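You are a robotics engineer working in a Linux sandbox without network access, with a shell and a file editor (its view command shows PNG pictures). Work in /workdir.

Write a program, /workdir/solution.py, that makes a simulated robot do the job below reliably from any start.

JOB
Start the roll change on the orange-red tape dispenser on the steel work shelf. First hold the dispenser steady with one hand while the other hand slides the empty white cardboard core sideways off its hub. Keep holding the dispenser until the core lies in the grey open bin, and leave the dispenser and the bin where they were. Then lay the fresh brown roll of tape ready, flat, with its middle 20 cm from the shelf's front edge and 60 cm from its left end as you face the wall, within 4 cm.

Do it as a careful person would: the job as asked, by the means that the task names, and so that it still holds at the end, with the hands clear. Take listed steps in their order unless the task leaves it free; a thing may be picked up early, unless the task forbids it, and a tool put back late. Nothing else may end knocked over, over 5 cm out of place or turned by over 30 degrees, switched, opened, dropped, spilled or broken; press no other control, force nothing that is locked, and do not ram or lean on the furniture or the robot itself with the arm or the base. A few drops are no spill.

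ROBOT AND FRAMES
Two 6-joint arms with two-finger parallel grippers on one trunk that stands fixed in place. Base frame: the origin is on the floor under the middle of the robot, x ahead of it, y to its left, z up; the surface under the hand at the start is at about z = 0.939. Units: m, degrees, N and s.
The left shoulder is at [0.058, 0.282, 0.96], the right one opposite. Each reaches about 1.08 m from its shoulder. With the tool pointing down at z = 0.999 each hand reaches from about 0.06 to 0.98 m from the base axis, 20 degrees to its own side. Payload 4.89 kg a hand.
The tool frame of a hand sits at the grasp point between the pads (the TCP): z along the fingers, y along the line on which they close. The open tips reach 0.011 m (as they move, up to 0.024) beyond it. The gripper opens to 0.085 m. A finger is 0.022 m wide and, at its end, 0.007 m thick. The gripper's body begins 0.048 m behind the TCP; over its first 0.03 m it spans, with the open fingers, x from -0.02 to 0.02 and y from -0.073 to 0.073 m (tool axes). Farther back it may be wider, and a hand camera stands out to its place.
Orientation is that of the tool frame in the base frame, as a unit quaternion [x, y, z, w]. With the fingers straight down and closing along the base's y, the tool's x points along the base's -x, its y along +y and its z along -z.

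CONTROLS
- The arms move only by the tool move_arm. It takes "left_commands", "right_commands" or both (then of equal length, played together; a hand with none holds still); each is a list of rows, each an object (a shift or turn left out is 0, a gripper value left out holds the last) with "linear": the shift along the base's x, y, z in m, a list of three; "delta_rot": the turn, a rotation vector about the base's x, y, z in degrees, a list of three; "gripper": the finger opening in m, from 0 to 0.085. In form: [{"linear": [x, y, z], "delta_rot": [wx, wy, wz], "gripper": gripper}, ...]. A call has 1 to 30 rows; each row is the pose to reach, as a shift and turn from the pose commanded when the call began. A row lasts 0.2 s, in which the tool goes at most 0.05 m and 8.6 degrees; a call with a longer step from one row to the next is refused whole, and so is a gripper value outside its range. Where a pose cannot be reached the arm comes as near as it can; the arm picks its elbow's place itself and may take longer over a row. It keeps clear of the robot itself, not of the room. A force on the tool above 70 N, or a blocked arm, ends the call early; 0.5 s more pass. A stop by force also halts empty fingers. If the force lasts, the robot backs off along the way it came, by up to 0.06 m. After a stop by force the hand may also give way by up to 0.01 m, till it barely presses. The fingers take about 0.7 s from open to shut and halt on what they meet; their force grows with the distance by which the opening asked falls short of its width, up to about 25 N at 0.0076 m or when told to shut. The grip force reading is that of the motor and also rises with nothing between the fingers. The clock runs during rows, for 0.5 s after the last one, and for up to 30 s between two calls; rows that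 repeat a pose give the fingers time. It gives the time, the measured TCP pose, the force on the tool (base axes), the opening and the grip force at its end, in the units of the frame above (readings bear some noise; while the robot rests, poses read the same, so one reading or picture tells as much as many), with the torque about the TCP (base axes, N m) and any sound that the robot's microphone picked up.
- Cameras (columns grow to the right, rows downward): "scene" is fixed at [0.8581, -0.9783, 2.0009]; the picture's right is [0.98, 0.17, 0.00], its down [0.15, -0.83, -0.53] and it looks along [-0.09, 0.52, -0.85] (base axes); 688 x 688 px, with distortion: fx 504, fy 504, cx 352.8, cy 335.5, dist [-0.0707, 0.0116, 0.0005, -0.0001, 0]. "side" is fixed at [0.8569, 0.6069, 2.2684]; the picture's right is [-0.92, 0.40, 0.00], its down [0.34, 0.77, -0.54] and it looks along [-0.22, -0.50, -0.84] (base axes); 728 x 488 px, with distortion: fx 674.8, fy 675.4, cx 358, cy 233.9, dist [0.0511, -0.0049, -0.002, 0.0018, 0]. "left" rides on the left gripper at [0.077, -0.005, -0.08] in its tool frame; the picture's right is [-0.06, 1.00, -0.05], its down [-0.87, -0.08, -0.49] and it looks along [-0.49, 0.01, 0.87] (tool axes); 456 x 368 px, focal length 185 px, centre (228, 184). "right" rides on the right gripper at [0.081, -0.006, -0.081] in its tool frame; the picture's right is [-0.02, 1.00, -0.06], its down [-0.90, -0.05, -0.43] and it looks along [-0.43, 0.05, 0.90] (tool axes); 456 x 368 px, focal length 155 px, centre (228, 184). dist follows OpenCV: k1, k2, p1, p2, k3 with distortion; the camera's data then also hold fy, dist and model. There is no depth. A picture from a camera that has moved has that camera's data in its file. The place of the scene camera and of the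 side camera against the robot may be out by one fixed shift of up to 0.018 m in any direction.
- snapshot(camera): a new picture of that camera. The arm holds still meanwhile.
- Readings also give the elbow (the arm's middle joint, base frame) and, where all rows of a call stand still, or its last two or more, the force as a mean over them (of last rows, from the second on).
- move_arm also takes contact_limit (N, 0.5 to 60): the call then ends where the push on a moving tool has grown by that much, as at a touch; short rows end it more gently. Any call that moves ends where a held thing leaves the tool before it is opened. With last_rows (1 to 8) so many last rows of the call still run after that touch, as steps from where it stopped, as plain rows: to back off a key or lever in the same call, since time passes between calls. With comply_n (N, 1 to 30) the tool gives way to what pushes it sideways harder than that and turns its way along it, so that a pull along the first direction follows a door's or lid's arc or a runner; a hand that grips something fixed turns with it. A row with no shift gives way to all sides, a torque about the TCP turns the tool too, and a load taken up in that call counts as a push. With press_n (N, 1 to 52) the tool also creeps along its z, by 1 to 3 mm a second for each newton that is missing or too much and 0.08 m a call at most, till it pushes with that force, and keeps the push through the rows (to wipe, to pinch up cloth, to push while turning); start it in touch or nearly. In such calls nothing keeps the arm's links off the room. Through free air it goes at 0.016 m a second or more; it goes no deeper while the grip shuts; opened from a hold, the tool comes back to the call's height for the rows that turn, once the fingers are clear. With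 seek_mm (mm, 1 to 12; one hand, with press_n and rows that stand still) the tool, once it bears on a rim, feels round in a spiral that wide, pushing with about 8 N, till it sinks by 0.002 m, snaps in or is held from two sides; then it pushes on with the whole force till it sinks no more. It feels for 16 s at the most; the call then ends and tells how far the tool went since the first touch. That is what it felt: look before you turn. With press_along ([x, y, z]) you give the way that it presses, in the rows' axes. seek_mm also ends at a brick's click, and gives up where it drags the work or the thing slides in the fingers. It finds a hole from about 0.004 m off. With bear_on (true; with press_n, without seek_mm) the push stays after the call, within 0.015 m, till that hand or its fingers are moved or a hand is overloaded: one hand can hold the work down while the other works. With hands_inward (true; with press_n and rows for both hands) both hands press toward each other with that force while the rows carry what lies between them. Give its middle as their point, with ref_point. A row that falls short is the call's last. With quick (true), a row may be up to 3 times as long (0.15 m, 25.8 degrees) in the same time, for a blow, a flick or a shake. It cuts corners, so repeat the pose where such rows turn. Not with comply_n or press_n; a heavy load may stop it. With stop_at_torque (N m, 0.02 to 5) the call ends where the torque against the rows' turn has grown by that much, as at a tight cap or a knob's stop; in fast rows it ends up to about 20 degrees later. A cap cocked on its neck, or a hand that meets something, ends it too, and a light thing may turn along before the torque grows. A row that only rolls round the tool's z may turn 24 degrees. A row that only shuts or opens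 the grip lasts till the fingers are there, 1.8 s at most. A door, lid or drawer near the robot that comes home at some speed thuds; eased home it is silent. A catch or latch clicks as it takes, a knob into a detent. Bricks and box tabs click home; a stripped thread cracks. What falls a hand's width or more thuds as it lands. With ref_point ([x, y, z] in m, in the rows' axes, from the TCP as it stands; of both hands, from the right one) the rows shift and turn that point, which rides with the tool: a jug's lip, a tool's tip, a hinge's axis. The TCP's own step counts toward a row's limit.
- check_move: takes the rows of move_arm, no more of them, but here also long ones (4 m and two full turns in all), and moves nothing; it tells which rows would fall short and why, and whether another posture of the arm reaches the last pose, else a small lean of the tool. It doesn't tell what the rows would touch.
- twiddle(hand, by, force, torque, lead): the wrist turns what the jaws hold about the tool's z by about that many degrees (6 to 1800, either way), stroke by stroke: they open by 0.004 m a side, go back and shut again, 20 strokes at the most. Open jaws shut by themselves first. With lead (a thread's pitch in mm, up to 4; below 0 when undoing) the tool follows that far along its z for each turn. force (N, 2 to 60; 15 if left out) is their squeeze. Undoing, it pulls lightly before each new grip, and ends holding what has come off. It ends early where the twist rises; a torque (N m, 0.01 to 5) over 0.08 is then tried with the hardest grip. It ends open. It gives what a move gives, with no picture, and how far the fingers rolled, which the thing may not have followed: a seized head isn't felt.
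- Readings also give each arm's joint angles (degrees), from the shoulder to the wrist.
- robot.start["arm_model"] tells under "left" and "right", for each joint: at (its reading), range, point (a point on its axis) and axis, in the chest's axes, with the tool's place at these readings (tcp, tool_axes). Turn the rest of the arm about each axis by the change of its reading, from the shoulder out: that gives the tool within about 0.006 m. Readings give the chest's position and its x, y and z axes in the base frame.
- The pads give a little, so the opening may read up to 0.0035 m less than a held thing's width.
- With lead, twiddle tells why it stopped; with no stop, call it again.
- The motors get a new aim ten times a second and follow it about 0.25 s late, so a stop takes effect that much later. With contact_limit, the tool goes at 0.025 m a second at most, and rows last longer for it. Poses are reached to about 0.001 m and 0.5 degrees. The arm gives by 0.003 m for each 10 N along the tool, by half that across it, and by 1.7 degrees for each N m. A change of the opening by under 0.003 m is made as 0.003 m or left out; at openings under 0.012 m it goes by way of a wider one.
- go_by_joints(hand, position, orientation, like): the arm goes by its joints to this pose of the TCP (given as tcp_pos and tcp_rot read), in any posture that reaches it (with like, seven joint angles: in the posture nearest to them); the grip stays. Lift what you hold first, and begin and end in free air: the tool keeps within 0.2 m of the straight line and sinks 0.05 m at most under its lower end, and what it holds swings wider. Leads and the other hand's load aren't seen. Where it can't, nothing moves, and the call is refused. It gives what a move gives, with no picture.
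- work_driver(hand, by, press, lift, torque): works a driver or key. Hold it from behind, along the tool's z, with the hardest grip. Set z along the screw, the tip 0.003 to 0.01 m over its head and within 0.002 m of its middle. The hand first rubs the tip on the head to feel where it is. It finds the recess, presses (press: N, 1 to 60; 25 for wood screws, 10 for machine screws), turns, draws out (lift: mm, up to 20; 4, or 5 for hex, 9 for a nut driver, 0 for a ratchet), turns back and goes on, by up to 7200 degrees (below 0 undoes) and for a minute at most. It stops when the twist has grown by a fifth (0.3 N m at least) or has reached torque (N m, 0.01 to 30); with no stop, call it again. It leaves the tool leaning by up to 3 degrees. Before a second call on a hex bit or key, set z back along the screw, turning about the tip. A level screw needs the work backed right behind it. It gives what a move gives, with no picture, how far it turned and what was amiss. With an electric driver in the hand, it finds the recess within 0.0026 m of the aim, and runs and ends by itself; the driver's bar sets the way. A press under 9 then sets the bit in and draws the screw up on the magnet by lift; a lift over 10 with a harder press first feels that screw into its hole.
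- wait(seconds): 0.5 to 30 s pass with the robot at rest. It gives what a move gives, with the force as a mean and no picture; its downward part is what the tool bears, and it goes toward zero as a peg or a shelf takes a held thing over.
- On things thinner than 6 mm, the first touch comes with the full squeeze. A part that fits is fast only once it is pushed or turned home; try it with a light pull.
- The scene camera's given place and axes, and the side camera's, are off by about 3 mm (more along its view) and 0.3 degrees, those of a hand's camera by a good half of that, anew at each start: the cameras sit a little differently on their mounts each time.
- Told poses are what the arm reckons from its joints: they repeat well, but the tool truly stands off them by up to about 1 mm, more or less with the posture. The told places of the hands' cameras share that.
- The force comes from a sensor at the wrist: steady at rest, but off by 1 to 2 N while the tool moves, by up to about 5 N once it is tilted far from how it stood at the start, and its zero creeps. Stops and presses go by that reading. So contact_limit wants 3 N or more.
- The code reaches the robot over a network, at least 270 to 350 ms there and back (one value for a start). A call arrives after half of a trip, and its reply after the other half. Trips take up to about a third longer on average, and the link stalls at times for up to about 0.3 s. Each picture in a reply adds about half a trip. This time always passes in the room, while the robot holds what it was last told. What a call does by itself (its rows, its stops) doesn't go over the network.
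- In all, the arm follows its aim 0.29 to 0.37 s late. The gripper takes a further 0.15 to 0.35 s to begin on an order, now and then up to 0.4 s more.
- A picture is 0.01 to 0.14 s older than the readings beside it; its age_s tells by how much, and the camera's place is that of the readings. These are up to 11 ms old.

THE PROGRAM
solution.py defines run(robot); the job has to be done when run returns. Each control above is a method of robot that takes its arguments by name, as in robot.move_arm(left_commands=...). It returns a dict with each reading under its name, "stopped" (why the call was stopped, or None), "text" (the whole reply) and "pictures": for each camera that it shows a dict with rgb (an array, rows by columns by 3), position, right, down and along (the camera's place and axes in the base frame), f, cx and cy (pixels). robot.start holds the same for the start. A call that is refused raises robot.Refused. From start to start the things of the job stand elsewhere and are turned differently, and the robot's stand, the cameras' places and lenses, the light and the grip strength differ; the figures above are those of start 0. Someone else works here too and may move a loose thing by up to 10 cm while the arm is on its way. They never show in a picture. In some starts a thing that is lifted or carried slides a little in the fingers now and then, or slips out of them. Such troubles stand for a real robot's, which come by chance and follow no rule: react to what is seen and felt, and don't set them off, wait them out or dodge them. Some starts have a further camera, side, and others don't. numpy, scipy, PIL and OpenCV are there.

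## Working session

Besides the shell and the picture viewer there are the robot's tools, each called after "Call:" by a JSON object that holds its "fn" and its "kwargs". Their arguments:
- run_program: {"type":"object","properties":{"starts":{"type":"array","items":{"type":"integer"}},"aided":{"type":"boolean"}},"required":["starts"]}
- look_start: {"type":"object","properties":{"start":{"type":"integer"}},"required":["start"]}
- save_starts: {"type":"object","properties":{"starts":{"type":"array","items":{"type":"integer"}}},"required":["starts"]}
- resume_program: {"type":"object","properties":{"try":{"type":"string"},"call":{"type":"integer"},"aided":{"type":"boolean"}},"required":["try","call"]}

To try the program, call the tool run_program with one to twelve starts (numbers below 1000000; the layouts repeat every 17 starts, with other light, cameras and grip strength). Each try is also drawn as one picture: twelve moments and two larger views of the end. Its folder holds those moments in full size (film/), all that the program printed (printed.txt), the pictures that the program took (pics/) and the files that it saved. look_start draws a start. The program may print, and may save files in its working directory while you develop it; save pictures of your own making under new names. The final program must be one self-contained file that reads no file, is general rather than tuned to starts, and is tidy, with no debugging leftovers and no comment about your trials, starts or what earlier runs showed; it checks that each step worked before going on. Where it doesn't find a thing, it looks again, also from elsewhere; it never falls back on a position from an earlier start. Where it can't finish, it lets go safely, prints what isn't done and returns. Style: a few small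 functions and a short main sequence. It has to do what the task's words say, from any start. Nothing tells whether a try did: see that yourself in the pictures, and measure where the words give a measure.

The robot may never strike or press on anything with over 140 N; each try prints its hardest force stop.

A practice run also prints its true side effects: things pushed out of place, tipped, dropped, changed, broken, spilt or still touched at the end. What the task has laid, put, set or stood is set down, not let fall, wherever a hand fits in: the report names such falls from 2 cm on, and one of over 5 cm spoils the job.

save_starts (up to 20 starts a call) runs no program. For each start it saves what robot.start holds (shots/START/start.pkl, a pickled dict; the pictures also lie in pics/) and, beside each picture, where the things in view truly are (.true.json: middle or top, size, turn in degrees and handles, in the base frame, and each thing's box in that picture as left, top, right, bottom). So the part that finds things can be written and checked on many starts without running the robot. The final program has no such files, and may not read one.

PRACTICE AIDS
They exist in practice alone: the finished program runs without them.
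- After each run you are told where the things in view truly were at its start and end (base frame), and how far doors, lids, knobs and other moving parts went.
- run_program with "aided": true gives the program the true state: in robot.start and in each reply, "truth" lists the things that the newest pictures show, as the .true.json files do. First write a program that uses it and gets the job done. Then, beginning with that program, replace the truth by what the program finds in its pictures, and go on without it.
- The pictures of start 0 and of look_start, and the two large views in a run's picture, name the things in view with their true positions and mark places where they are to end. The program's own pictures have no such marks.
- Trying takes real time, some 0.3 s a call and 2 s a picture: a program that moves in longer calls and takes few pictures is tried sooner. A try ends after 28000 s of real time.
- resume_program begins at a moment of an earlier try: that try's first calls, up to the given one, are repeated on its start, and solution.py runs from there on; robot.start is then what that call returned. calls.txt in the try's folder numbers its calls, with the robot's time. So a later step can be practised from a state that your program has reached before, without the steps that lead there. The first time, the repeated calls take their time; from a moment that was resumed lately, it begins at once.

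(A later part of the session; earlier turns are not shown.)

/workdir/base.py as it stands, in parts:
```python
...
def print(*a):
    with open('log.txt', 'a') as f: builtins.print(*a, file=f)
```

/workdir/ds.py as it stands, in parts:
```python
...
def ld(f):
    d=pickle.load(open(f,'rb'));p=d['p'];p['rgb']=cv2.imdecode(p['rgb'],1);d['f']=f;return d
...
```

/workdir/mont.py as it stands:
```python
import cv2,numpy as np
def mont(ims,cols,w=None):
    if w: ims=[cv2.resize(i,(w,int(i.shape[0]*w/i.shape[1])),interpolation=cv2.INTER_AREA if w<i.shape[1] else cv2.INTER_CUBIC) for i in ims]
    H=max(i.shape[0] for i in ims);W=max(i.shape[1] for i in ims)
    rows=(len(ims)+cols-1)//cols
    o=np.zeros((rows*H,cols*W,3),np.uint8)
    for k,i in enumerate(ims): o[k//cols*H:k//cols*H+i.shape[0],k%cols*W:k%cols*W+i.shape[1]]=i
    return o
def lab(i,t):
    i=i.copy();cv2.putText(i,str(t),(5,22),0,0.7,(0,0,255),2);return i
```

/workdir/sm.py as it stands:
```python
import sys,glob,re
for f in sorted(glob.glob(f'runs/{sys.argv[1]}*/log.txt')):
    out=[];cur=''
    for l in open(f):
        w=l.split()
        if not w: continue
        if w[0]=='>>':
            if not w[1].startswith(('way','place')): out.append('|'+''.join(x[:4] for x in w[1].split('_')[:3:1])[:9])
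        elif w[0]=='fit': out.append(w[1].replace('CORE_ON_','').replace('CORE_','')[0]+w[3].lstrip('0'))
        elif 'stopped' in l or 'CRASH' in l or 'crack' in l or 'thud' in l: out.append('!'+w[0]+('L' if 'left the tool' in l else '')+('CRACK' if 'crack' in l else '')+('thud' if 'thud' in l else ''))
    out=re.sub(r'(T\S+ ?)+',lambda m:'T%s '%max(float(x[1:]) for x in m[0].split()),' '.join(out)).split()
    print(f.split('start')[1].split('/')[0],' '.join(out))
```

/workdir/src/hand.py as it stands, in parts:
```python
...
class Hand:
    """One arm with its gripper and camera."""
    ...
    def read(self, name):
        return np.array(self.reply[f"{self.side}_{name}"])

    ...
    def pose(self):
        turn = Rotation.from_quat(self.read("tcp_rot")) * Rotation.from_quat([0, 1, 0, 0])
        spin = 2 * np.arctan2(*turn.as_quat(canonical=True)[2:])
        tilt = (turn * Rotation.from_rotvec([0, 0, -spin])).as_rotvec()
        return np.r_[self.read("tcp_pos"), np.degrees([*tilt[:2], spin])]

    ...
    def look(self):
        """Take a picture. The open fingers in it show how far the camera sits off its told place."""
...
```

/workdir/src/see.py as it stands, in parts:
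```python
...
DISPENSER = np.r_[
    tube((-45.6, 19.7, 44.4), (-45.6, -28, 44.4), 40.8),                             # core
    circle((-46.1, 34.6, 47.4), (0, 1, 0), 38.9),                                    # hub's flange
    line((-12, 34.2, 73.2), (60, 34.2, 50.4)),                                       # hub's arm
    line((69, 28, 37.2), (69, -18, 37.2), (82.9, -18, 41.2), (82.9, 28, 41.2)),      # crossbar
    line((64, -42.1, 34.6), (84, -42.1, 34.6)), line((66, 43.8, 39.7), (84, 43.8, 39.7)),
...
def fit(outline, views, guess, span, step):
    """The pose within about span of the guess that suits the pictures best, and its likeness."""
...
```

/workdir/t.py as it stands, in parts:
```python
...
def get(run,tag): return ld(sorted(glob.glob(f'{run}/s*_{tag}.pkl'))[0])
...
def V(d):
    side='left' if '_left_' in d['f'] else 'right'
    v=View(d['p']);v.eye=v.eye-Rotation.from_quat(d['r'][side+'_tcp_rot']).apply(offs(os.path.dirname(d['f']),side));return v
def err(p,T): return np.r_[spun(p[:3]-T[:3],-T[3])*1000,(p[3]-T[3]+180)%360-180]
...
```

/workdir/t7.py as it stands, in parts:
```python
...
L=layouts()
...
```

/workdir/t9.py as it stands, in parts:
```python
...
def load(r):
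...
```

Call:
{"fn": "run_program", "kwargs": {"starts": [724738,34008,695674,401135,16,9]}}

```text
start 724738: the program ran to its end; ended at 165 s after 71 calls; force stops 0; side effects: none; picture: runs/023_start724738/film.png
truly, at the start (base frame, m): tape dispenser middle [0.607, 0.193, 0.961], turned -90.0 degrees; empty tape core middle [0.562, 0.189, 0.981], turned 0.0 degrees; core bin top [0.821, -0.246, 0.941], turned -173.0 degrees; roll of packing tape middle [0.588, -0.234, 0.961], turned -79.0 degrees; front work shelf top [0.51, -0.46, 0.937], turned -92.0 degrees; right hub arm middle [0.582, 0.209, 0.982], turned to -0.0 degrees (shut 0.0, open 42.0); core bin middle [0.821, -0.246, 0.999], turned -173.0 degrees; right tape roller middle [0.69, 0.193, 0.953], turned to 0.0 degrees (shut 0.0, open 360.0); tape end middle [0.645, -0.579, 0.961], turned to 0.0 degrees (shut 0.0, open 110.0); roll of packing tape middle [0.696, -0.568, 0.961], turned 108.0 degrees
truly, at the end (base frame, m): tape dispenser middle [0.607, 0.193, 0.961], turned -90.0 degrees; empty tape core middle [0.813, -0.22, 0.982], turned 49.0 degrees; core bin top [0.821, -0.246, 0.941], turned -173.0 degrees; roll of packing tape middle [0.599, -0.036, 0.961], turned -81.0 degrees; front work shelf top [0.51, -0.46, 0.937], turned -92.0 degrees; right hub arm middle [0.582, 0.209, 0.982], turned to -0.0 degrees (shut 0.0, open 42.0); right tape roller middle [0.69, 0.192, 0.953], turned to -0.0 degrees (shut 0.0, open 360.0); core bin middle [0.821, -0.246, 0.999], turned -173.0 degrees
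truly, parts that move: right hub arm turns from 0 (shut) to 42 (open) degrees: -0 at the start, -0 to 3.4 on the way, -0 at the end; right tape roller turns from 0 (shut) to 360 (open) degrees: 0 at the start, 0 to 0 on the way, -0 at the end; tape end turns from 0 (shut) to 110 (open) degrees: 0 at the start, 0 to 0 on the way, -0 at the end; tape end turns from 0 (shut) to 110 (open) degrees: -0 at the start, -0 to -0 on the way, -0 at the end; tape end turns from 0 (shut) to 110 (open) degrees: -0 at the start, -0 to -0 on the way, -0 at the end; tape end turns from 0 (shut) to 110 (open) degrees: -0 at the start, -0 to -0 on the way, -0 at the end; tape end turns from 0 (shut) to 110 (open) degrees: -0 at the start, -0 to -0 on the way, -0 at the end; tape end turns from 0 (shut) to 110 (open) degrees: 0 at the start, 0 to 0 on the way, 0 at the end
Done: the core lies in the bin and the fresh roll is ready.

start 34008: the program ran to its end; ended at 154 s after 65 calls; force stops 0; side effects: none; picture: runs/023_start34008/film.png
truly, at the start (base frame, m): tape dispenser middle [0.586, 0.288, 0.972], turned -103.0 degrees; empty tape core middle [0.541, 0.294, 0.992], turned -13.0 degrees; core bin top [0.927, -0.16, 0.952], turned 136.0 degrees; roll of packing tape middle [0.537, -0.252, 0.972], turned -55.0 degrees; front work shelf top [0.55, -0.383, 0.948], turned -88.0 degrees; right hub arm middle [0.565, 0.309, 0.993], turned to -0.0 degrees (shut 0.0, open 42.0); right tape roller middle [0.667, 0.269, 0.964], turned to 0.0 degrees (shut 0.0, open 360.0)
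truly, at the end (base frame, m): tape dispenser middle [0.586, 0.288, 0.972], turned -103.0 degrees; empty tape core middle [0.951, -0.133, 0.993], turned -4.0 degrees; core bin top [0.927, -0.16, 0.952], turned 136.0 degrees; roll of packing tape middle [0.608, 0.048, 0.972], turned -55.0 degrees; front work shelf top [0.55, -0.383, 0.948], turned -88.0 degrees; right hub arm middle [0.565, 0.309, 0.993], turned to -0.0 degrees (shut 0.0, open 42.0); right tape roller middle [0.667, 0.27, 0.964], turned to -0.0 degrees (shut 0.0, open 360.0); core bin middle [0.927, -0.16, 1.011], turned 136.0 degrees
truly, parts that move: right hub arm turns from 0 (shut) to 42 (open) degrees: -0 at the start, -0 to 4 on the way, -0 at the end; right tape roller turns from 0 (shut) to 360 (open) degrees: 0 at the start, 0 to 0 on the way, -0 at the end; tape end turns from 0 (shut) to 110 (open) degrees: -0 at the start, -0 to -0 on the way, -0 at the end; tape end turns from 0 (shut) to 110 (open) degrees: 0 at the start, 0 to 0 on the way, 0 at the end; brown tape end turns from 0 (shut) to 110 (open) degrees: 0 at the start, 0 to 0 on the way, 0 at the end; tape end turns from 0 (shut) to 110 (open) degrees: 0 at the start, 0 to 0 on the way, 0 at the end; tape end turns from 0 (shut) to 110 (open) degrees: 0 at the start, 0 to 0 on the way, 0 at the end
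Done: the core lies in the bin and the fresh roll is ready.

start 695674: the program ran to its end; ended at 157 s after 65 calls; force stops 0; side effects: none; picture: runs/023_start695674/film.png
truly, at the start (base frame, m): tape dispenser middle [0.577, 0.274, 0.963], turned -88.0 degrees; empty tape core middle [0.532, 0.268, 0.983], turned 2.0 degrees; core bin top [0.917, 0.027, 0.943], turned 38.0 degrees; roll of packing tape middle [0.604, -0.109, 0.963], turned -69.0 degrees; front work shelf top [0.569, -0.39, 0.939], turned -84.0 degrees; right hub arm middle [0.552, 0.289, 0.984], turned to -0.0 degrees (shut 0.0, open 42.0); right tape roller middle [0.66, 0.277, 0.955], turned to 0.0 degrees (shut 0.0, open 360.0)
truly, at the end (base frame, m): 
truly, parts that move: right hub arm turns from 0 (shut) to 42 (open) degrees: -0 at the start, -0 to 3.9 on the way, -0 at the end; right tape roller turns from 0 (shut) to 360 (open) degrees: 0 at the start, 0 to 0 on the way, -0 at the end; tape end turns from 0 (shut) to 110 (open) degrees: -0 at the start, -0 to -0 on the way, -0 at the end; tape end turns from 0 (shut) to 110 (open) degrees: 0 at the start, 0 to 0 on the way, 0 at the end; tape end turns from 0 (shut) to 110 (open) degrees: 0 at the start, 0 to 0 on the way, 0 at the end; tape end turns from 0 (shut) to 110 (open) degrees: -0 at the start, -0 to -0 on the way, -0 at the end; tape end turns from 0 (shut) to 110 (open) degrees: 0 at the start, 0 to 0 on the way, 0 at the end; tape end turns from 0 (shut) to 110 (open) degrees: -0 at the start, -0 to -0 on the way, -0 at the end
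Done: the core lies in the bin and the fresh roll is ready.

start 401135: the program ran to its end; ended at 187 s after 77 calls; force stops 0; side effects: none; picture: runs/023_start401135/film.png
truly, at the start (base frame, m): tape dispenser middle [0.602, 0.344, 0.955], turned -84.0 degrees; empty tape core middle [0.557, 0.335, 0.976], turned 6.0 degrees; roll of packing tape middle [0.521, -0.232, 0.955], turned -97.0 degrees; front work shelf top [0.526, -0.308, 0.932], turned -91.0 degrees; right hub arm middle [0.576, 0.357, 0.976], turned to -0.0 degrees (shut 0.0, open 42.0); right tape roller middle [0.684, 0.353, 0.948], turned to 0.0 degrees (shut 0.0, open 360.0); tape end middle [0.526, -0.283, 0.955], turned to 0.0 degrees (shut 0.0, open 110.0); tape end middle [0.547, -0.277, 0.955], turned to -0.0 degrees (shut 0.0, open 110.0); tape end middle [0.563, -0.263, 0.955], turned to -0.0 degrees (shut 0.0, open 110.0)
truly, at the end (base frame, m): tape dispenser middle [0.602, 0.344, 0.955], turned -84.0 degrees; empty tape core middle [0.963, -0.137, 0.976], turned -140.0 degrees; roll of packing tape middle [0.609, 0.128, 0.955], turned -101.0 degrees; front work shelf top [0.526, -0.308, 0.932], turned -91.0 degrees; right hub arm middle [0.575, 0.357, 0.976], turned to -0.0 degrees (shut 0.0, open 42.0); tape end middle [0.609, 0.076, 0.955], turned to -0.0 degrees (shut 0.0, open 110.0); right tape roller middle [0.684, 0.354, 0.948], turned to -0.0 degrees (shut 0.0, open 360.0); core bin middle [0.925, -0.127, 0.994], turned 83.0 degrees
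truly, parts that move: right hub arm turns from 0 (shut) to 42 (open) degrees: -0 at the start, -0 to 3.8 on the way, -0 at the end; right tape roller turns from 0 (shut) to 360 (open) degrees: 0 at the start, 0 to 0 on the way, -0 at the end; tape end turns from 0 (shut) to 110 (open) degrees: 0 at the start, 0 to 0 on the way, 0 at the end; tape end turns from 0 (shut) to 110 (open) degrees: -0 at the start, -0 to -0 on the way, -0 at the end; tape end turns from 0 (shut) to 110 (open) degrees: -0 at the start, -0 to -0 on the way, -0 at the end; tape end turns from 0 (shut) to 110 (open) degrees: 0 at the start, 0 to 0 on the way, 0 at the end; tape end turns from 0 (shut) to 110 (open) degrees: 0 at the start, 0 to 0 on the way, 0 at the end; left tape end turns from 0 (shut) to 110 (open) degrees: -0 at the start, -0 to -0 on the way, -0 at the end
Done: the core lies in the bin and the fresh roll is ready.

start 16: the program ran to its end; ended at 148 s after 65 calls; force stops 0; side effects: none; picture: runs/023_start16/film.png
truly, at the start (base frame, m): tape dispenser middle [0.622, 0.12, 0.963], turned -112.0 degrees; empty tape core middle [0.578, 0.133, 0.983], turned -22.0 degrees; roll of packing tape middle [0.558, -0.307, 0.963], turned -104.0 degrees; front work shelf top [0.48, -0.523, 0.939], turned -96.0 degrees; right hub arm middle [0.605, 0.145, 0.984], turned to -0.0 degrees (shut 0.0, open 42.0); right tape roller middle [0.698, 0.089, 0.955], turned to 0.0 degrees (shut 0.0, open 360.0); tape end middle [0.608, -0.697, 0.963], turned to 0.0 degrees (shut 0.0, open 110.0); core bin middle [0.903, -0.365, 1.001], turned -144.0 degrees; roll of packing tape middle [0.648, -0.731, 0.963], turned 104.0 degrees
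truly, at the end (base frame, m): tape dispenser middle [0.622, 0.121, 0.963], turned -112.0 degrees; empty tape core middle [0.879, -0.331, 0.984], turned -10.0 degrees; roll of packing tape middle [0.605, -0.103, 0.963], turned -104.0 degrees; front work shelf top [0.48, -0.523, 0.939], turned -96.0 degrees; right hub arm middle [0.604, 0.145, 0.984], turned to -0.0 degrees (shut 0.0, open 42.0); tape end middle [0.654, -0.121, 0.963], turned to 0.0 degrees (shut 0.0, open 110.0); tape end middle [0.657, -0.1, 0.963], turned to 0.0 degrees (shut 0.0, open 110.0); brown tape end middle [0.651, -0.079, 0.963], turned to 0.0 degrees (shut 0.0, open 110.0); right tape roller middle [0.698, 0.09, 0.955], turned to -0.0 degrees (shut 0.0, open 360.0)
truly, parts that move: right hub arm turns from 0 (shut) to 42 (open) degrees: -0 at the start, -0 to 3.9 on the way, -0 at the end; right tape roller turns from 0 (shut) to 360 (open) degrees: 0 at the start, 0 to 0 on the way, -0 at the end; tape end turns from 0 (shut) to 110 (open) degrees: 0 at the start, 0 to 0 on the way, 0 at the end; brown tape end turns from 0 (shut) to 110 (open) degrees: 0 at the start, 0 to 0 on the way, 0 at the end; tape end turns from 0 (shut) to 110 (open) degrees: -0 at the start, -0 to -0 on the way, -0 at the end; tape end turns from 0 (shut) to 110 (open) degrees: 0 at the start, 0 to 0 on the way, 0 at the end; tape end turns from 0 (shut) to 110 (open) degrees: -0 at the start, -0 to -0 on the way, -0 at the end; tape end turns from 0 (shut) to 110 (open) degrees: -0 at the start, -0 to -0 on the way, -0 at the end
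Done: the core lies in the bin and the fresh roll is ready.

start 9: the program ran to its end; ended at 221 s after 85 calls; force stops 0; side effects: none; picture: runs/023_start9/film.png
truly, at the start (base frame, m): tape dispenser middle [0.589, 0.227, 0.968], turned -79.0 degrees; empty tape core middle [0.545, 0.214, 0.988], turned 11.0 degrees; core bin top [0.994, -0.259, 0.948], turned -23.0 degrees; roll of packing tape middle [0.564, -0.144, 0.968], turned -83.0 degrees; front work shelf top [0.535, -0.427, 0.944], turned -88.0 degrees; right hub arm middle [0.562, 0.238, 0.989], turned to -0.0 degrees (shut 0.0, open 42.0); right tape roller middle [0.67, 0.242, 0.96], turned to 0.0 degrees (shut 0.0, open 360.0); brown tape end middle [0.598, -0.105, 0.968], turned to 0.0 degrees (shut 0.0, open 110.0); roll of packing tape middle [0.726, -0.446, 0.968], turned 112.0 degrees
truly, at the end (base frame, m): tape dispenser middle [0.589, 0.227, 0.968], turned -79.0 degrees; empty tape core middle [1.026, -0.232, 0.989], turned 13.0 degrees; core bin top [0.994, -0.259, 0.948], turned -23.0 degrees; roll of packing tape middle [0.594, 0.006, 0.968], turned -83.0 degrees; front work shelf top [0.535, -0.427, 0.944], turned -88.0 degrees; right hub arm middle [0.561, 0.238, 0.989], turned to -0.0 degrees (shut 0.0, open 42.0); brown tape end middle [0.628, 0.046, 0.968], turned to 0.0 degrees (shut 0.0, open 110.0); right tape roller middle [0.67, 0.243, 0.96], turned to -0.0 degrees (shut 0.0, open 360.0)
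truly, parts that move: right hub arm turns from 0 (shut) to 42 (open) degrees: -0 at the start, -0 to 3.8 on the way, -0 at the end; right tape roller turns from 0 (shut) to 360 (open) degrees: 0 at the start, 0 to 0 on the way, -0 at the end; brown tape end turns from 0 (shut) to 110 (open) degrees: 0 at the start, 0 to 0 on the way, 0 at the end; tape end turns from 0 (shut) to 110 (open) degrees: -0 at the start, -0 to -0 on the way, -0 at the end; tape end turns from 0 (shut) to 110 (open) degrees: -0 at the start, -0 to -0 on the way, -0 at the end; tape end turns from 0 (shut) to 110 (open) degrees: 0 at the start, 0 to 0 on the way, 0 at the end; tape end turns from 0 (shut) to 110 (open) degrees: 0 at the start, 0 to 0 on the way, 0 at the end; tape end turns from 0 (shut) to 110 (open) degrees: -0 at the start, -0 to -0 on the way, -0 at the end
Done: the core lies in the bin and the fresh roll is ready.
```

```bash
cd /workdir && python sm.py 023; for s in 724738 34008 695674 401135 16 9; do grep -h "<< find_shelf\|<< place_for" runs/023_start$s/log.txt; done; sed -n '/>> lay_in_bin/,/<< core_is_in_bin/p' runs/023_start9/log.txt | cut -c1-220
```

```text
16 |finddisp D.45 D.17 |findshel F.53 L.31 |findbin B.37 |findroll R.21 R.51 |holddisp D.62 D.45 |takecore E.66 E.55 |layinbin B.35 !36 |coreisin E.53 E.53 F.1 |layroll R.57 R.49 !59 |findroll R.13 R.56
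34008 |finddisp D.59 D.17 |findshel F.46 L.47 |findbin B.4 |findroll R.52 R.23 |holddisp D.55 D.35 |takecore E.52 E.46 |layinbin B.34 !36 |coreisin E.57 E.57 F.16 |layroll R.55 R.31 !59 |findroll R.15 R.63
401135 |finddisp D.16 D.61 |findshel F.56 L.47 |findbin B.31 |findroll R.45 R.23 |holddisp D.51 D.25 |finddisp D.15 D.61 D.52 D.25 |takecore E.38 E.39 |layinbin B.33 !47 |coreisin E.41 E.42 F.16 |layroll R.47 R.22 !71 |findroll R.19 R.5
695674 |finddisp D.57 D.17 |findshel F.59 L.55 |findbin B.42 |findroll R.22 R.59 |holddisp D.59 D.45 |takecore E.62 E.48 |layinbin B.36 !36 |coreisin E.18 E.2 F.36 |layroll R.59 R.39 !59 |findroll R.14 R.63
724738 |finddisp D.44 D.19 |findshel F.65 L.46 |findbin B.45 |findroll R.17 R.57 |holddisp D.64 D.48 |takecore E.66 E.61 |layinbin B.17 |findbin B.38 !42 |coreisin E.61 E.61 F.12 |layroll R.61 R.45 !65 |findroll R.22 R.62
9 |finddisp D.44 D.16 |findshel F.61 L.47 |findbin B.28 B.3 |findroll R.59 R.22 |holddisp D.58 D.35 |takecore E.66 E.54 |layinbin B.25 |findbin B.15 B.13 B.12 B.12 B.15 B.19 B.27 !56 |coreisin E.54 E.54 F.14 |layroll R.6 R.45 !79 |findroll R.18 R.63
<< find_shelf [0.4215, 0.5706, 0.9371, -1.9796]
<< place_for_roll [0.6006, -0.036, 0.9371, -1.9796]
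<< find_shelf [0.3851, 0.6399, 0.9463, 2.3435]
<< place_for_roll [0.6094, 0.0485, 0.9463, 2.3435]
<< find_shelf [0.3387, 0.6215, 0.9389, 5.9747]
<< place_for_roll [0.6001, 0.0456, 0.9389, 5.9747]
<< find_shelf [0.4225, 0.7311, 0.9261, -1.2265]
<< place_for_roll [0.6096, 0.1269, 0.9261, -1.2265]
<< find_shelf [0.472, 0.5146, 0.9392, -6.2132]
<< place_for_roll [0.6059, -0.1035, 0.9392, -6.2132]
<< find_shelf [0.3713, 0.5983, 0.9433, 2.2018]
<< place_for_roll [0.5942, 0.0064, 0.9433, 2.2018]
>> lay_in_bin
>> way_into_bin
<< way_into_bin [[1.0193, -0.2552, 1.1402, 29.9577, -30.2441, -66.7036], [0.9982, -0.2419, 0.9902, 35.1399, -11.8587, -66.7036]]
35 r 83.8 21 [1.019, -0.2553, 1.1399] e [-0.3, -0.1, -0.3] F [0.0, 0.0, 0.8] w 0.0796 10.1  
36 snap 14 right
   fit BIN 1 0.25 [0.99, -0.269, 0.9433, -22.7476] d [-3.3, -9.9, 0.0, 0.0]
37 wait [0.0788, 82.5, 0.0796, 9.9] 
>> find_bin
38 r 89.9 15 [0.7495, -0.1278, 1.2331] e [0.1, -0.1, -0.2] F [0.1, -1.0, -0.5] w 0.0796 10.3  
39 snap 15 right
40 r 93.4 9 [0.7284, -0.3688, 1.2338] e [-0.3, -0.1, 0.5] F [0.5, 0.2, 0.6] w 0.0796 10.1  
41 snap 16 right
   fit BIN 2 0.15 [0.678, -0.4876, 0.9433, 112.7663] d [-123.8, -301.8, 0.0, 110.6]
42 r 99.1 7 [0.8238, -0.2344, 1.2329] e [0.2, 0.6, -0.4] F [-0.7, -0.4, 0.4] w 0.0796 10.0  
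43 snap 17 right
   fit BIN 3 0.13 [0.711, -0.0257, 0.9433, 2.8113] d [-90.7, 160.1, 0.0, 0.6]
44 r 107.9 18 [0.7759, -0.0371, 1.2034] e [-0.1, -0.5, 0.1] F [0.0, -0.5, 0.5] w 0.0792 9.9  
45 snap 18 right
   fit BIN 3 0.12 [0.6467, -0.4276, 0.9433, 51.0333] d [-155.0, -241.9, 0.0, 48.8]
46 r 114.1 5 [0.7797, -0.1363, 1.2039] e [-0.1, 0.3, 0.6] F [-0.1, 0.0, 0.1] w 0.0792 9.4  
47 snap 19 right
   fit BIN 3 0.12 [0.7883, -0.2509, 0.9433, 179.864] d [-13.4, -65.1, 0.0, 177.7]
48 r 120.5 5 [0.7842, -0.2368, 1.2031] e [0.5, -0.3, -0.2] F [0.0, -0.8, -0.5] w 0.0792 9.8  
49 snap 20 right
   fit BIN 3 0.15 [0.7886, -0.2545, 0.9433, -179.4898] d [-13.2, -68.7, 0.0, -181.7]
50 r 126.5 5 [0.7871, -0.3362, 1.2034] e [-0.4, 0.2, 0.1] F [-0.5, 0.3, 0.0] w 0.0792 9.6  
51 snap 21 right
   fit BIN 3 0.19 [0.8859, -0.0219, 0.9433, 2.1095] d [84.2, 163.9, 0.0, -0.1]
52 r 132.6 5 [0.7914, -0.4365, 1.2033] e [0.1, -0.2, -0.0] F [0.1, 0.1, 0.4] w 0.0792 9.9  
53 snap 22 right
   fit BIN 3 0.27 [0.9943, -0.2576, 0.9433, -22.8726] d [192.6, -71.9, 0.0, -25.1]
>> way_into_bin
<< way_into_bin [[1.0034, -0.2523, 1.1402, 41.4473, -27.0143, -67.4356], [1.0, -0.2391, 0.9902, 35.0554, -12.3264, -67.4356]]
54 r 142.8 10 [1.0036, -0.2517, 1.1395] e [0.2, 0.6, -0.7] F [-0.2, 0.0, 1.7] w 0.0792 9.2  
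55 wait [0.0788, 82.5, 0.0792, 9.3] 
56 r 151.9 4 [1.0003, -0.2386, 0.987] e [0.5, -0.3, 5.8] F [-0.1, 0.5, 1.4] w 0.0792 9.2 stopped in row 4 (right hand): the force on the tool changed by as much as  
57 wait [0.0788, 82.4, 0.0792, 9.4] 
58 r 156.4 8 [0.9996, -0.239, 0.9873] e [0.0, 0.0, 0.1] F [0.3, 0.1, 1.3] w 0.085 0.1  
59 r 158.0 3 [1.0008, -0.2433, 1.0369] e [0.0, 0.1, -0.3] F [-0.3, -0.4, 1.2] w 0.085 0.1  
60 r 161.1 8 [1.0009, -0.2434, 1.0371] e [0.1, -0.1, 0.2] F [-0.2, -0.3, 1.2] w 0.0784 0.1  
61 wait [0.0788, 82.7, 0.0784, 0.1] 
62 r 165.2 8 [1.0009, -0.2434, 1.0371] e [0.0, 0.0, 0.0] F [-0.4, -0.2, 1.1] w 0.085 0.0  
63 r 167.6 6 [1.0036, -0.252, 1.1403] e [0.2, 0.3, 0.1] F [-0.1, -0.6, 0.7] w 0.085 0.0  
<< lay_in_bin 1.0
>> core_is_in_bin
64 r 170.4 9 [0.994, -0.2576, 1.1436] e [-0.3, 0.0, 0.3] F [0.0, -0.9, 0.8] w 0.085 0.1  
65 snap 23 right
66 r 174.3 11 [0.9943, -0.258, 1.1428] e [-0.0, -0.4, -0.5] F [-0.9, -0.5, 1.1] w 0.085 0.0  
67 snap 24 right
   fit CORE_ON_EDGE 2 0.54 [1.0261, -0.2315, 0.9473, 12.7733] d [31.8, 26.1, 0.0, 35.6]
   fit CORE_ON_EDGE 2 0.54 [1.0261, -0.2315, 0.9473, 12.8063] d [-0.1, 0.0, 0.0, 0.0]
   fit CORE_FLAT 2 0.14 [1.0243, -0.2391, 0.9473, -22.8726] d [30.0, 18.5, 0.0, 0.0]
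<< core_is_in_bin 1.0
```

```bash
cd /workdir && sed -n '1,/>> lay_in_bin/p' runs/023_start401135/log.txt | cut -c1-200; cat ds.py; python ds.py '023_start9/s1[4-9]*' 3 456
```

```text
>> find_dispenser
1 l 2.3 7 [0.6001, 0.2999, 1.1703] e [0.1, -0.1, 0.3] F [-0.1, 0.1, -1.1] w 0.0851 0.1  
2 snap 0 left
3 l 5.2 7 [0.5198, 0.2199, 1.2591] e [-0.2, -0.1, -0.9] F [0.4, 0.0, 0.2] w 0.0851 0.1  
4 snap 1 left
   fit DISPENSER 2 0.16 [0.5546, -0.1517, 0.9986, 2.8763] d [50.0, 37.7, 58.6, 2.9]
   fit DISPENSER 2 0.61 [0.6023, 0.3456, 0.9261, 6.2804] d [-6.9, 0.5, -13.9, 6.3]
>> find_shelf
5 l 10.1 6 [0.5994, 0.3, 1.2713] e [-0.6, 0.0, 1.3] F [-0.4, 0.3, -1.4] w 0.0851 0.0  
6 snap 2 left
7 l 12.9 6 [0.5808, 0.2199, 1.169] e [0.8, -0.1, -1.0] F [-0.4, 0.7, -1.2] w 0.0851 0.1  
8 snap 3 left
9 l 15.9 7 [0.6, 0.2999, 1.1707] e [0.0, -0.1, 0.7] F [-0.1, 0.5, -1.2] w 0.0851 0.0  
10 snap 4 left
   fit FRONT_EDGE 3 0.56 [0.4101, 0.15, 0.9261, -1.2265] d [10.1, 0.0, 0.0, -1.2]
   fit LEFT_END 3 0.47 [0.4204, 0.7311, 0.9261, -1.2265] d [0.0, 101.2, 0.0, 0.0]
<< find_shelf [0.4225, 0.7311, 0.9261, -1.2265]
>> find_bin
11 r 20.3 12 [0.7571, -0.0168, 1.2156] e [0.6, -0.6, -0.5] F [-0.4, -0.8, 1.0] w 0.0851 0.0  
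12 snap 5 right
13 r 23.7 9 [0.7206, -0.2552, 1.2167] e [-0.9, 0.4, 0.6] F [-0.4, 0.1, 0.8] w 0.0851 0.0  
14 snap 6 right
   fit BIN 2 0.31 [0.9289, -0.1277, 0.9261, 82.5499] d [123.6, -50.4, 0.0, 83.8]
>> find_roll
15 r 28.6 6 [0.6035, -0.1735, 1.2163] e [0.3, -0.5, 0.2] F [-0.1, -0.3, -0.1] w 0.0851 0.1  
16 snap 7 right
17 r 31.6 7 [0.5772, 0.0077, 1.2159] e [0.1, 0.1, -0.2] F [0.0, -0.3, -0.2] w 0.0851 0.0  
18 snap 8 right
   fit ROLL 2 0.45 [0.5213, -0.2347, 0.9261, 0.0] d [7.7, -0.4, 0.0, 0.0]
   fit ROLL 2 0.23 [0.5656, 0.3676, 0.9261, 0.0] d [-33.5, 15.9, 0.0, 0.0]
>> hold_dispenser
19 l 35.2 8 [0.6363, 0.3497, 1.0421] e [0.7, 0.1, -0.1] F [0.8, -0.3, -0.8] w 0.0851 0.0  
20 snap 9 left
   fit DISPENSER 1 0.51 [0.6029, 0.3448, 0.9261, 6.2804] d [0.5, -0.8, 0.0, 0.0]
21 l 40.5 3 [0.6363, 0.3489, 0.953] e [-0.4, 0.4, 0.4] F [0.6, -0.6, -1.0] w 0.0851 0.1  
22 snap 10 left
   fit DISPENSER 1 0.25 [0.6188, 0.3435, 0.9261, 6.2804] d [15.9, -1.3, 0.0, 0.0]
23 l 43.9 8 [0.6364, 0.3489, 0.9531] e [0.1, 0.0, 0.1] F [0.5, -0.8, -1.0] w 0.0851 0.0  
24 l 45.9 5 [0.6365, 0.3478, 1.0421] e [-0.2, -0.7, -0.5] F [0.7, -0.8, -1.7] w 0.0851 0.1  
>> find_dispenser
25 l 48.5 8 [0.6, 0.3006, 1.1707] e [0.0, 0.6, 0.7] F [0.4, 0.2, -1.7] w 0.0851 0.0  
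26 snap 11 left
27 l 51.3 6 [0.5201, 0.2195, 1.2599] e [0.1, -0.5, -0.1] F [0.3, -0.1, 0.0] w 0.0851 0.0  
28 snap 12 left
   fit DISPENSER 2 0.15 [0.5544, -0.1546, 0.9673, 1.9829] d [44.9, 35.9, 27.3, 2.0]
   fit DISPENSER 2 0.61 [0.6022, 0.3455, 0.9265, 6.2139] d [-7.7, 0.3, -13.5, 6.2]
29 l 56.9 10 [0.636, 0.3497, 1.0426] e [0.0, 0.5, -0.4] F [0.9, -0.9, -0.8] w 0.0851 0.0  
30 snap 13 left
   fit DISPENSER 1 0.52 [0.6027, 0.3447, 0.9265, 6.2139] d [0.5, -0.8, 0.0, 0.0]
31 l 62.2 3 [0.6364, 0.3484, 0.9529] e [-0.1, -0.0, -0.1] F [0.6, -0.3, -0.9] w 0.0851 0.0  
32 snap 14 left
   fit DISPENSER 1 0.25 [0.6048, 0.3441, 0.9265, 6.2139] d [2.1, -0.6, 0.0, 0.0]
33 l 66.1 8 [0.6365, 0.3484, 0.9532] e [0.1, 0.0, 0.3] F [0.7, -0.3, -0.8] w 0.0788 42.4  
34 wait [0.0788, 42.7, 0.0851, 0.0] 
>> take_core
35 r 72.4 19 [0.5659, 0.2602, 1.0171] e [-0.2, -0.1, 0.1] F [-0.7, -0.3, 0.2] w 0.0851 0.0  
36 snap 15 right
   fit CORE_ON_EDGE 1 0.38 [0.558, 0.3374, 0.93, 6.2139] d [0.2, 1.8, 0.0, 0.0]
37 r 78.2 3 [0.5591, 0.3264, 0.9694] e [-0.1, -0.0, -0.6] F [-0.9, -0.4, 0.1] w 0.0851 0.0  
38 snap 16 right
   fit CORE_ON_EDGE 1 0.39 [0.5584, 0.336, 0.93, 6.2139] d [0.4, -1.4, 0.0, 0.0]
39 r 81.9 8 [0.5589, 0.3264, 0.9698] e [-0.2, 0.0, 0.4] F [-2.3, -0.4, 0.7] w 0.0804 7.2  
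40 wait [0.0788, 43.0, 0.0804, 6.3] 
41 r 84.9 3 [0.5603, 0.3263, 0.9802] e [0.1, -0.3, -0.8] F [-2.7, -0.3, -2.6] w 0.0804 7.0  
42 r 88.7 14 [0.5684, 0.2577, 0.9818] e [0.6, 0.7, 0.8] F [-1.1, 0.6, 0.0] w 0.0804 7.0  
>> lay_in_bin
import pickle,glob,cv2,numpy as np
from mont import *
def ld(f):
    d=pickle.load(open(f,'rb'));p=d['p'];p['rgb']=cv2.imdecode(p['rgb'],1);d['f']=f;return d
def bgr(p,g=1.2): return np.clip(p['rgb'][:,:,::-1]*float(g),0,255).astype(np.uint8).copy()
if __name__=='__main__':
    import sys
    fs=[f for pat in sys.argv[1].split(',') for f in sorted(glob.glob('runs/'+pat+'*.pkl'))]
    cv2.imwrite('v/a.png',mont([lab(bgr(ld(f)['p']),f[5:8]+' '+f.split('start')[1][:-4]) for f in fs],int(sys.argv[2]),int(sys.argv[3])))
```

View /workdir/v/a.png

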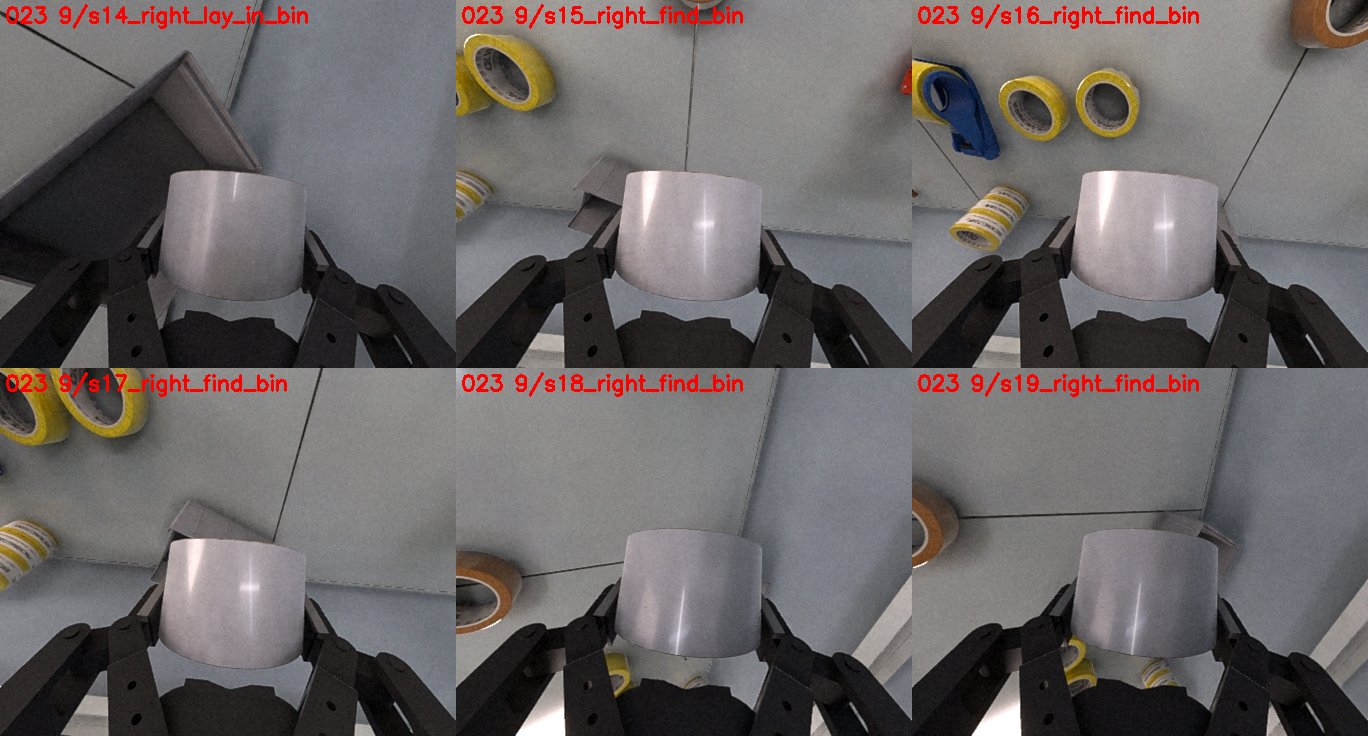

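```bash
cd /workdir && cat t.py; cat > t20.py <<'E'
from t import *
from ds import ld
import glob
true={724738:(.607,.193,.937),34008:(.586,.288,.948),695674:(.577,.274,.939),401135:(.602,.344,.932),16:(.622,.12,.939),9:(.589,.227,.944)}
class R:
    def __init__(s,ds): s.ds=ds; s.i=0; s.start=ds[0]['r']
    def snapshot(s,camera): return {'pictures':{camera:s.ds[s.i]['p']}}
for s,t in true.items():
    ds=[ld(f) for f in sorted(glob.glob(f'runs/023_start{s}/s*left*pkl'))]
    r=R(ds);h=Hand(r,'left');V=[]
    for i,d in enumerate(ds): r.i=i;h.reply=d['r'];V.append(h.look())
    out=f'{s:7}'
    for idx in (0,1),(0,1,2),(0,1,3),(0,1,2,3,4),(0,1,5),(5,),(5,6):
        f=fit(DISPENSER,[V[i] for i in idx],np.r_[t,0],(.006,.006,.012,25),.006)
        out+=f' | {f.likeness:.2f} '+' '.join(f'{x:4.1f}' for x in (f.pose[:3]-t)*1000)
    print(out, np.round(np.median(h.camera_errors,0)*1000,1))
E
python t20.py
```

```text
import os,time,sys
os.environ['OMP_NUM_THREADS']='1';os.environ['OPENBLAS_NUM_THREADS']='1'
exec(''.join(open(f'/workdir/src/{n}.py').read() for n in ('head','motion','see','plan')))
from ds import *
np.set_printoptions(precision=2,suppress=True,linewidth=180)
RUNS=sorted(glob.glob('runs/009_*')+glob.glob('runs/010_*'))
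def get(run,tag): return ld(sorted(glob.glob(f'{run}/s*_{tag}.pkl'))[0])
def draw(d,outline,pose,zoom=3,crop=None,view=None,gain=1.3,im=None,col=(0,255,0)):
    v=view or View(d['p'])
    if im is None: im=cv2.resize(bgr(d['p'],gain),None,fx=zoom,fy=zoom,interpolation=cv2.INTER_CUBIC)
    P,W,F,r=np.split(outline,[3,6,9],1)
    rays=spun(P,pose[3])+pose[:3]-v.eye;W=spun(W,pose[3]);F=spun(F,pose[3])
    a=np.cross(W,rays);rays=rays+a*r/np.sqrt(abs((a**2).sum(-1,keepdims=True)-r*r))
    c=rays@v.axes.T;px=v.centre+v.focal*(c[:,0]+1j*c[:,1])/c[:,2]
    px=px[((rays*F).sum(-1)<=0)&(c[:,2]>0.01)];px=(px+.5+.5j)*zoom-.5-.5j
    for q in px: cv2.circle(im,(int(round(q.real)),int(round(q.imag))),1,col,-1)
    if crop:
        m=(px.real.min()+px.real.max())/2,(px.imag.min()+px.imag.max())/2
        im=cv2.getRectSubPix(im,crop,m)
    return im
def toolview(d):
    side='left' if '_left_' in d['f'] else 'right'
    R=Rotation.from_quat(d['r'][side+'_tcp_rot']).as_matrix();v=View(d['p'])
    v.eye=(v.eye-d['r'][side+'_tcp_pos'])@R;v.axes=v.axes@R;return v,R
_off={}
def offs(run,side):
    if (run,side) not in _off:
        _off[run,side]=fit(FINGERS,[toolview(get(run,side+'_'+t))[0] for t in('surveyA','surveyB')],np.zeros(4),(.002,.002,.002,0),.005).pose[:3]
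    return _off[run,side]
def V(d):
    side='left' if '_left_' in d['f'] else 'right'
    v=View(d['p']);v.eye=v.eye-Rotation.from_quat(d['r'][side+'_tcp_rot']).apply(offs(os.path.dirname(d['f']),side));return v
def err(p,T): return np.r_[spun(p[:3]-T[:3],-T[3])*1000,(p[3]-T[3]+180)%360-180]
def seg(a,b,n,**k): return line(a,b,every=np.linalg.norm(np.subtract(a,b))/(n-.5),**k)
def V2(d):
    side='left' if '_left_' in d['f'] else 'right'; run=os.path.dirname(d['f'])
    if (run,side) not in _off:
        fs=sorted(glob.glob(f'{run}/s*_{side}_*.pkl'))[:2]
        _off[run,side]=fit(FINGERS,[toolview(ld(f))[0] for f in fs],np.zeros(4),(.002,.002,.002,0),.005).pose[:3]
    v=View(d['p']);v.eye=v.eye-Rotation.from_quat(d['r'][side+'_tcp_rot']).apply(_off[run,side]);return vTraceback (most recent call last):
  File "/workdir/t20.py", line 10, in <module>
    r=R(ds);h=Hand(r,'left');V=[]
              ^^^^
NameError: name 'Hand' is not defined
```

```bash
cd /workdir && sed -i '1a exec(open("src/hand.py").read())' t20.py && python t20.py
```

```text
 724738 | 0.44  0.2  0.8  0.0 | 0.44  0.2  0.8 -0.1 | 0.47  0.3  0.8 -0.3 | 0.44  0.4  0.6 -0.1 | 0.50  0.6  0.6 -0.2 | 0.65  0.8  0.5  0.2 | 0.55  0.9  1.1  0.0 [ 0.4  1.4 -0.2]
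  34008 | 0.59 -0.3 -0.7 -1.6 | 0.59 -0.2 -0.7 -1.7 | 0.57 -0.3 -0.7 -1.7 | 0.59 -0.3 -0.9 -1.1 | 0.58 -0.3 -0.6 -0.9 | 0.59 -0.3 -0.5 -0.7 | 0.53  0.0 -0.6 -0.4 [-0.2  0.3 -1.6]
 695674 | 0.57  0.1  1.2 -0.1 | 0.57  0.2  1.2 -0.2 | 0.58  0.3  1.3 -0.1 | 0.57  0.3  1.1 -0.2 | 0.58  0.3  0.7  0.3 | 0.63  0.5  0.6  0.6 | 0.54  0.5  0.6  0.2 [ 0.3 -0.6  3.5]
 401135 | 0.61  0.4  1.7 -6.0 | 0.60  0.4  1.8 -6.3 | 0.59  0.3  1.7 -5.3 | 0.60  0.3  1.7 -5.4 | 0.60 -0.7  0.2 -1.6 | 0.62 -0.6 -0.0 -1.1 | 0.57 -0.4  0.0 -0.8 [ 1.2 -2.1 -1.6]
     16 | 0.45  0.0  1.7  0.2 | 0.43  0.1  1.6 -0.2 | 0.46  0.1  1.6  0.3 | 0.44  0.1  1.6  0.2 | 0.49 -0.1  1.2 -0.1 | 0.63 -0.3  0.8  0.8 | 0.56 -0.2  0.5  0.7 [-1.  -1.9  2. ]
      9 | 0.44 -0.3  0.7 -0.6 | 0.44 -0.2  0.5 -0.6 | 0.49  0.0  0.3 -1.0 | 0.46 -0.0  0.2 -0.7 | 0.48 -0.1 -0.1 -0.5 | 0.61 -0.1 -0.3 -0.0 | 0.53  0.2 -0.3  0.3 [ 0.1  0.6 -0.1]
```

```bash
cd /workdir && cat t7.py | head -30; python - <<'E'
import io,contextlib
with contextlib.redirect_stdout(io.StringIO()): exec(open('t7.py').read())
print(L[0])
import json,glob,collections
S=collections.defaultdict(set)
for f in glob.glob('shots/*/pics/*.true.json')+glob.glob('shots/*/*.true.json'):
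    d=json.load(open(f))
    for t in (d if isinstance(d,list) else d.get('things',[])):
        S[t['name']].add(tuple(t.get('size',())))
for k,v in S.items(): print(k,len(v),sorted(v)[:3])
E
```

```text
exec(open('t.py').read())
import json
def layouts():
    out={}
    for s in range(17):
        D={}
        for f in glob.glob(f'shots/{s}/pics/*.true.json')+glob.glob(f'shots/{s+17}/pics/*.true.json'):
            T=json.load(open(f)); T=T if isinstance(T,list) else T.get('things',T)
            for t in T:
                if t['name']=='core bin' and 'top' in t: D['bin']=np.r_[t['top'][:2],t['top'][2]-0.004,t['yaw']]
                if t['name']=='tape dispenser': D['disp']=np.r_[t['centre'][:2],t['centre'][2]-0.024,t['yaw']+90]
                if t['name']=='front work shelf': D['shelf']=moved(np.r_[t['top'],t['yaw']+90],(-0.125,1.03,0))
                if t['name']=='roll of packing tape' and t['centre'][1]>-0.39 and t['centre'][0]<0.68: D['roll']=np.r_[t['centre'],0]
        out[s]=D
    return out
L=layouts()
for r in RUNS:
    k=int(r.split('start')[1])%17
    if 'bin' not in L[k]: L[k]['bin']=np.array(get(r,'right_overbin')['T']['bin'])
if 't7' in sys.argv[0]:
    for s,D in list(L.items())[8:]: print(s,*[f"{k} {err(D[k],D['shelf'])[[0,1,3]].round()}" for k in ('disp','bin','roll') if k in D],D['shelf'],D['bin'])
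{'disp': array([0.58, 0.27, 0.94, 2.  ]), 'bin': array([ 0.92,  0.03,  0.94, 38.  ]), 'roll': array([ 0.6 , -0.11,  0.96,  0.  ]), 'shelf': array([0.34, 0.62, 0.94, 6.  ])}
tape dispenser 1 [(0.086, 0.181, 0.048)]
empty tape core 1 [(0.082, 0.082, 0.048)]
roll of packing tape 1 [(0.106, 0.106, 0.048)]
front work shelf 1 [(1.12, 0.24)]
right hub arm 1 [()]
right tape roller 1 [()]
tape end 1 [()]
core bin 2 [(0.136, 0.221), (0.15, 0.235, 0.125)]
brown tape end 1 [()]
```

```bash
cd /workdir && python - <<'E'
import io,contextlib
with contextlib.redirect_stdout(io.StringIO()): exec(open('t7.py').read())
for s,D in L.items(): print(s,err(D['bin'],D['shelf'])[[0,1,3]].round(),D['bin'][:2], D['shelf'][[0,1,3]])
E
cat src/dev4.py; python ds.py '023_start9/s2[0-2]*,023_start724738/s*lay_in_bin,023_start724738/s1*find_bin' 3 456
```

```text
0 [ 515. -652.   32.] [0.92 0.03] [0.34 0.62 6.  ]
1 [ 525. -751. -110.] [ 0.95 -0.03] [0.34 0.65 7.  ]
2 [ 586. -781.  134.] [ 0.98 -0.17] [ 0.41  0.62 -1.  ]
3 [ 521. -843.   84.] [ 0.93 -0.13] [ 0.42  0.72 -1.  ]
4 [ 394. -851. -148.] [ 0.8  -0.27] [ 0.43  0.59 -2.  ]
5 [ 564. -912.  -43.] [ 0.96 -0.29] [ 0.41  0.63 -1.  ]
6 [ 540. -869.  142.] [ 0.99 -0.23] [0.36 0.58 6.  ]
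7 [ 522. -773.  -65.] [ 0.93 -0.15] [0.4  0.61 1.  ]
8 [ 510. -820.  135.] [ 0.93 -0.16] [0.39 0.64 2.  ]
9 [ 590. -878.  -25.] [ 0.99 -0.26] [0.37 0.6  2.  ]
10 [ 346. -947.  -53.] [ 0.72 -0.35] [0.38 0.6  0.  ]
11 [ 428. -805. -171.] [ 0.82 -0.25] [ 0.42  0.57 -2.  ]
12 [ 397. -660.   84.] [ 0.79 -0.08] [ 0.44  0.61 -4.  ]
13 [ 483. -802.  179.] [ 0.89 -0.15] [0.35 0.62 4.  ]
14 [ 433. -678. -179.] [ 0.84 -0.11] [0.39 0.56 2.  ]
15 [ 491. -828.  177.] [ 0.91 -0.2 ] [0.37 0.6  3.  ]
16 [ 529. -829. -138.] [ 0.9  -0.36] [ 0.46  0.51 -6.  ]

_lr = look_round
def look_round(l, r):
    sc = _lr(l, r); k = int(norm(_BINS - sc.bin.pose[:2], axis=1).argmin())
    if k not in _DROP:
        rng = np.random.default_rng(k)
        for n in ['bin']:
            t = getattr(sc, n); d = spun([rng.uniform(.015, .1), 0, 0], rng.uniform(0, 360)); log('OFFSET', n, d)
            setattr(sc, n, t._replace(pose=shifted(t.pose, d)))
    return sc
```

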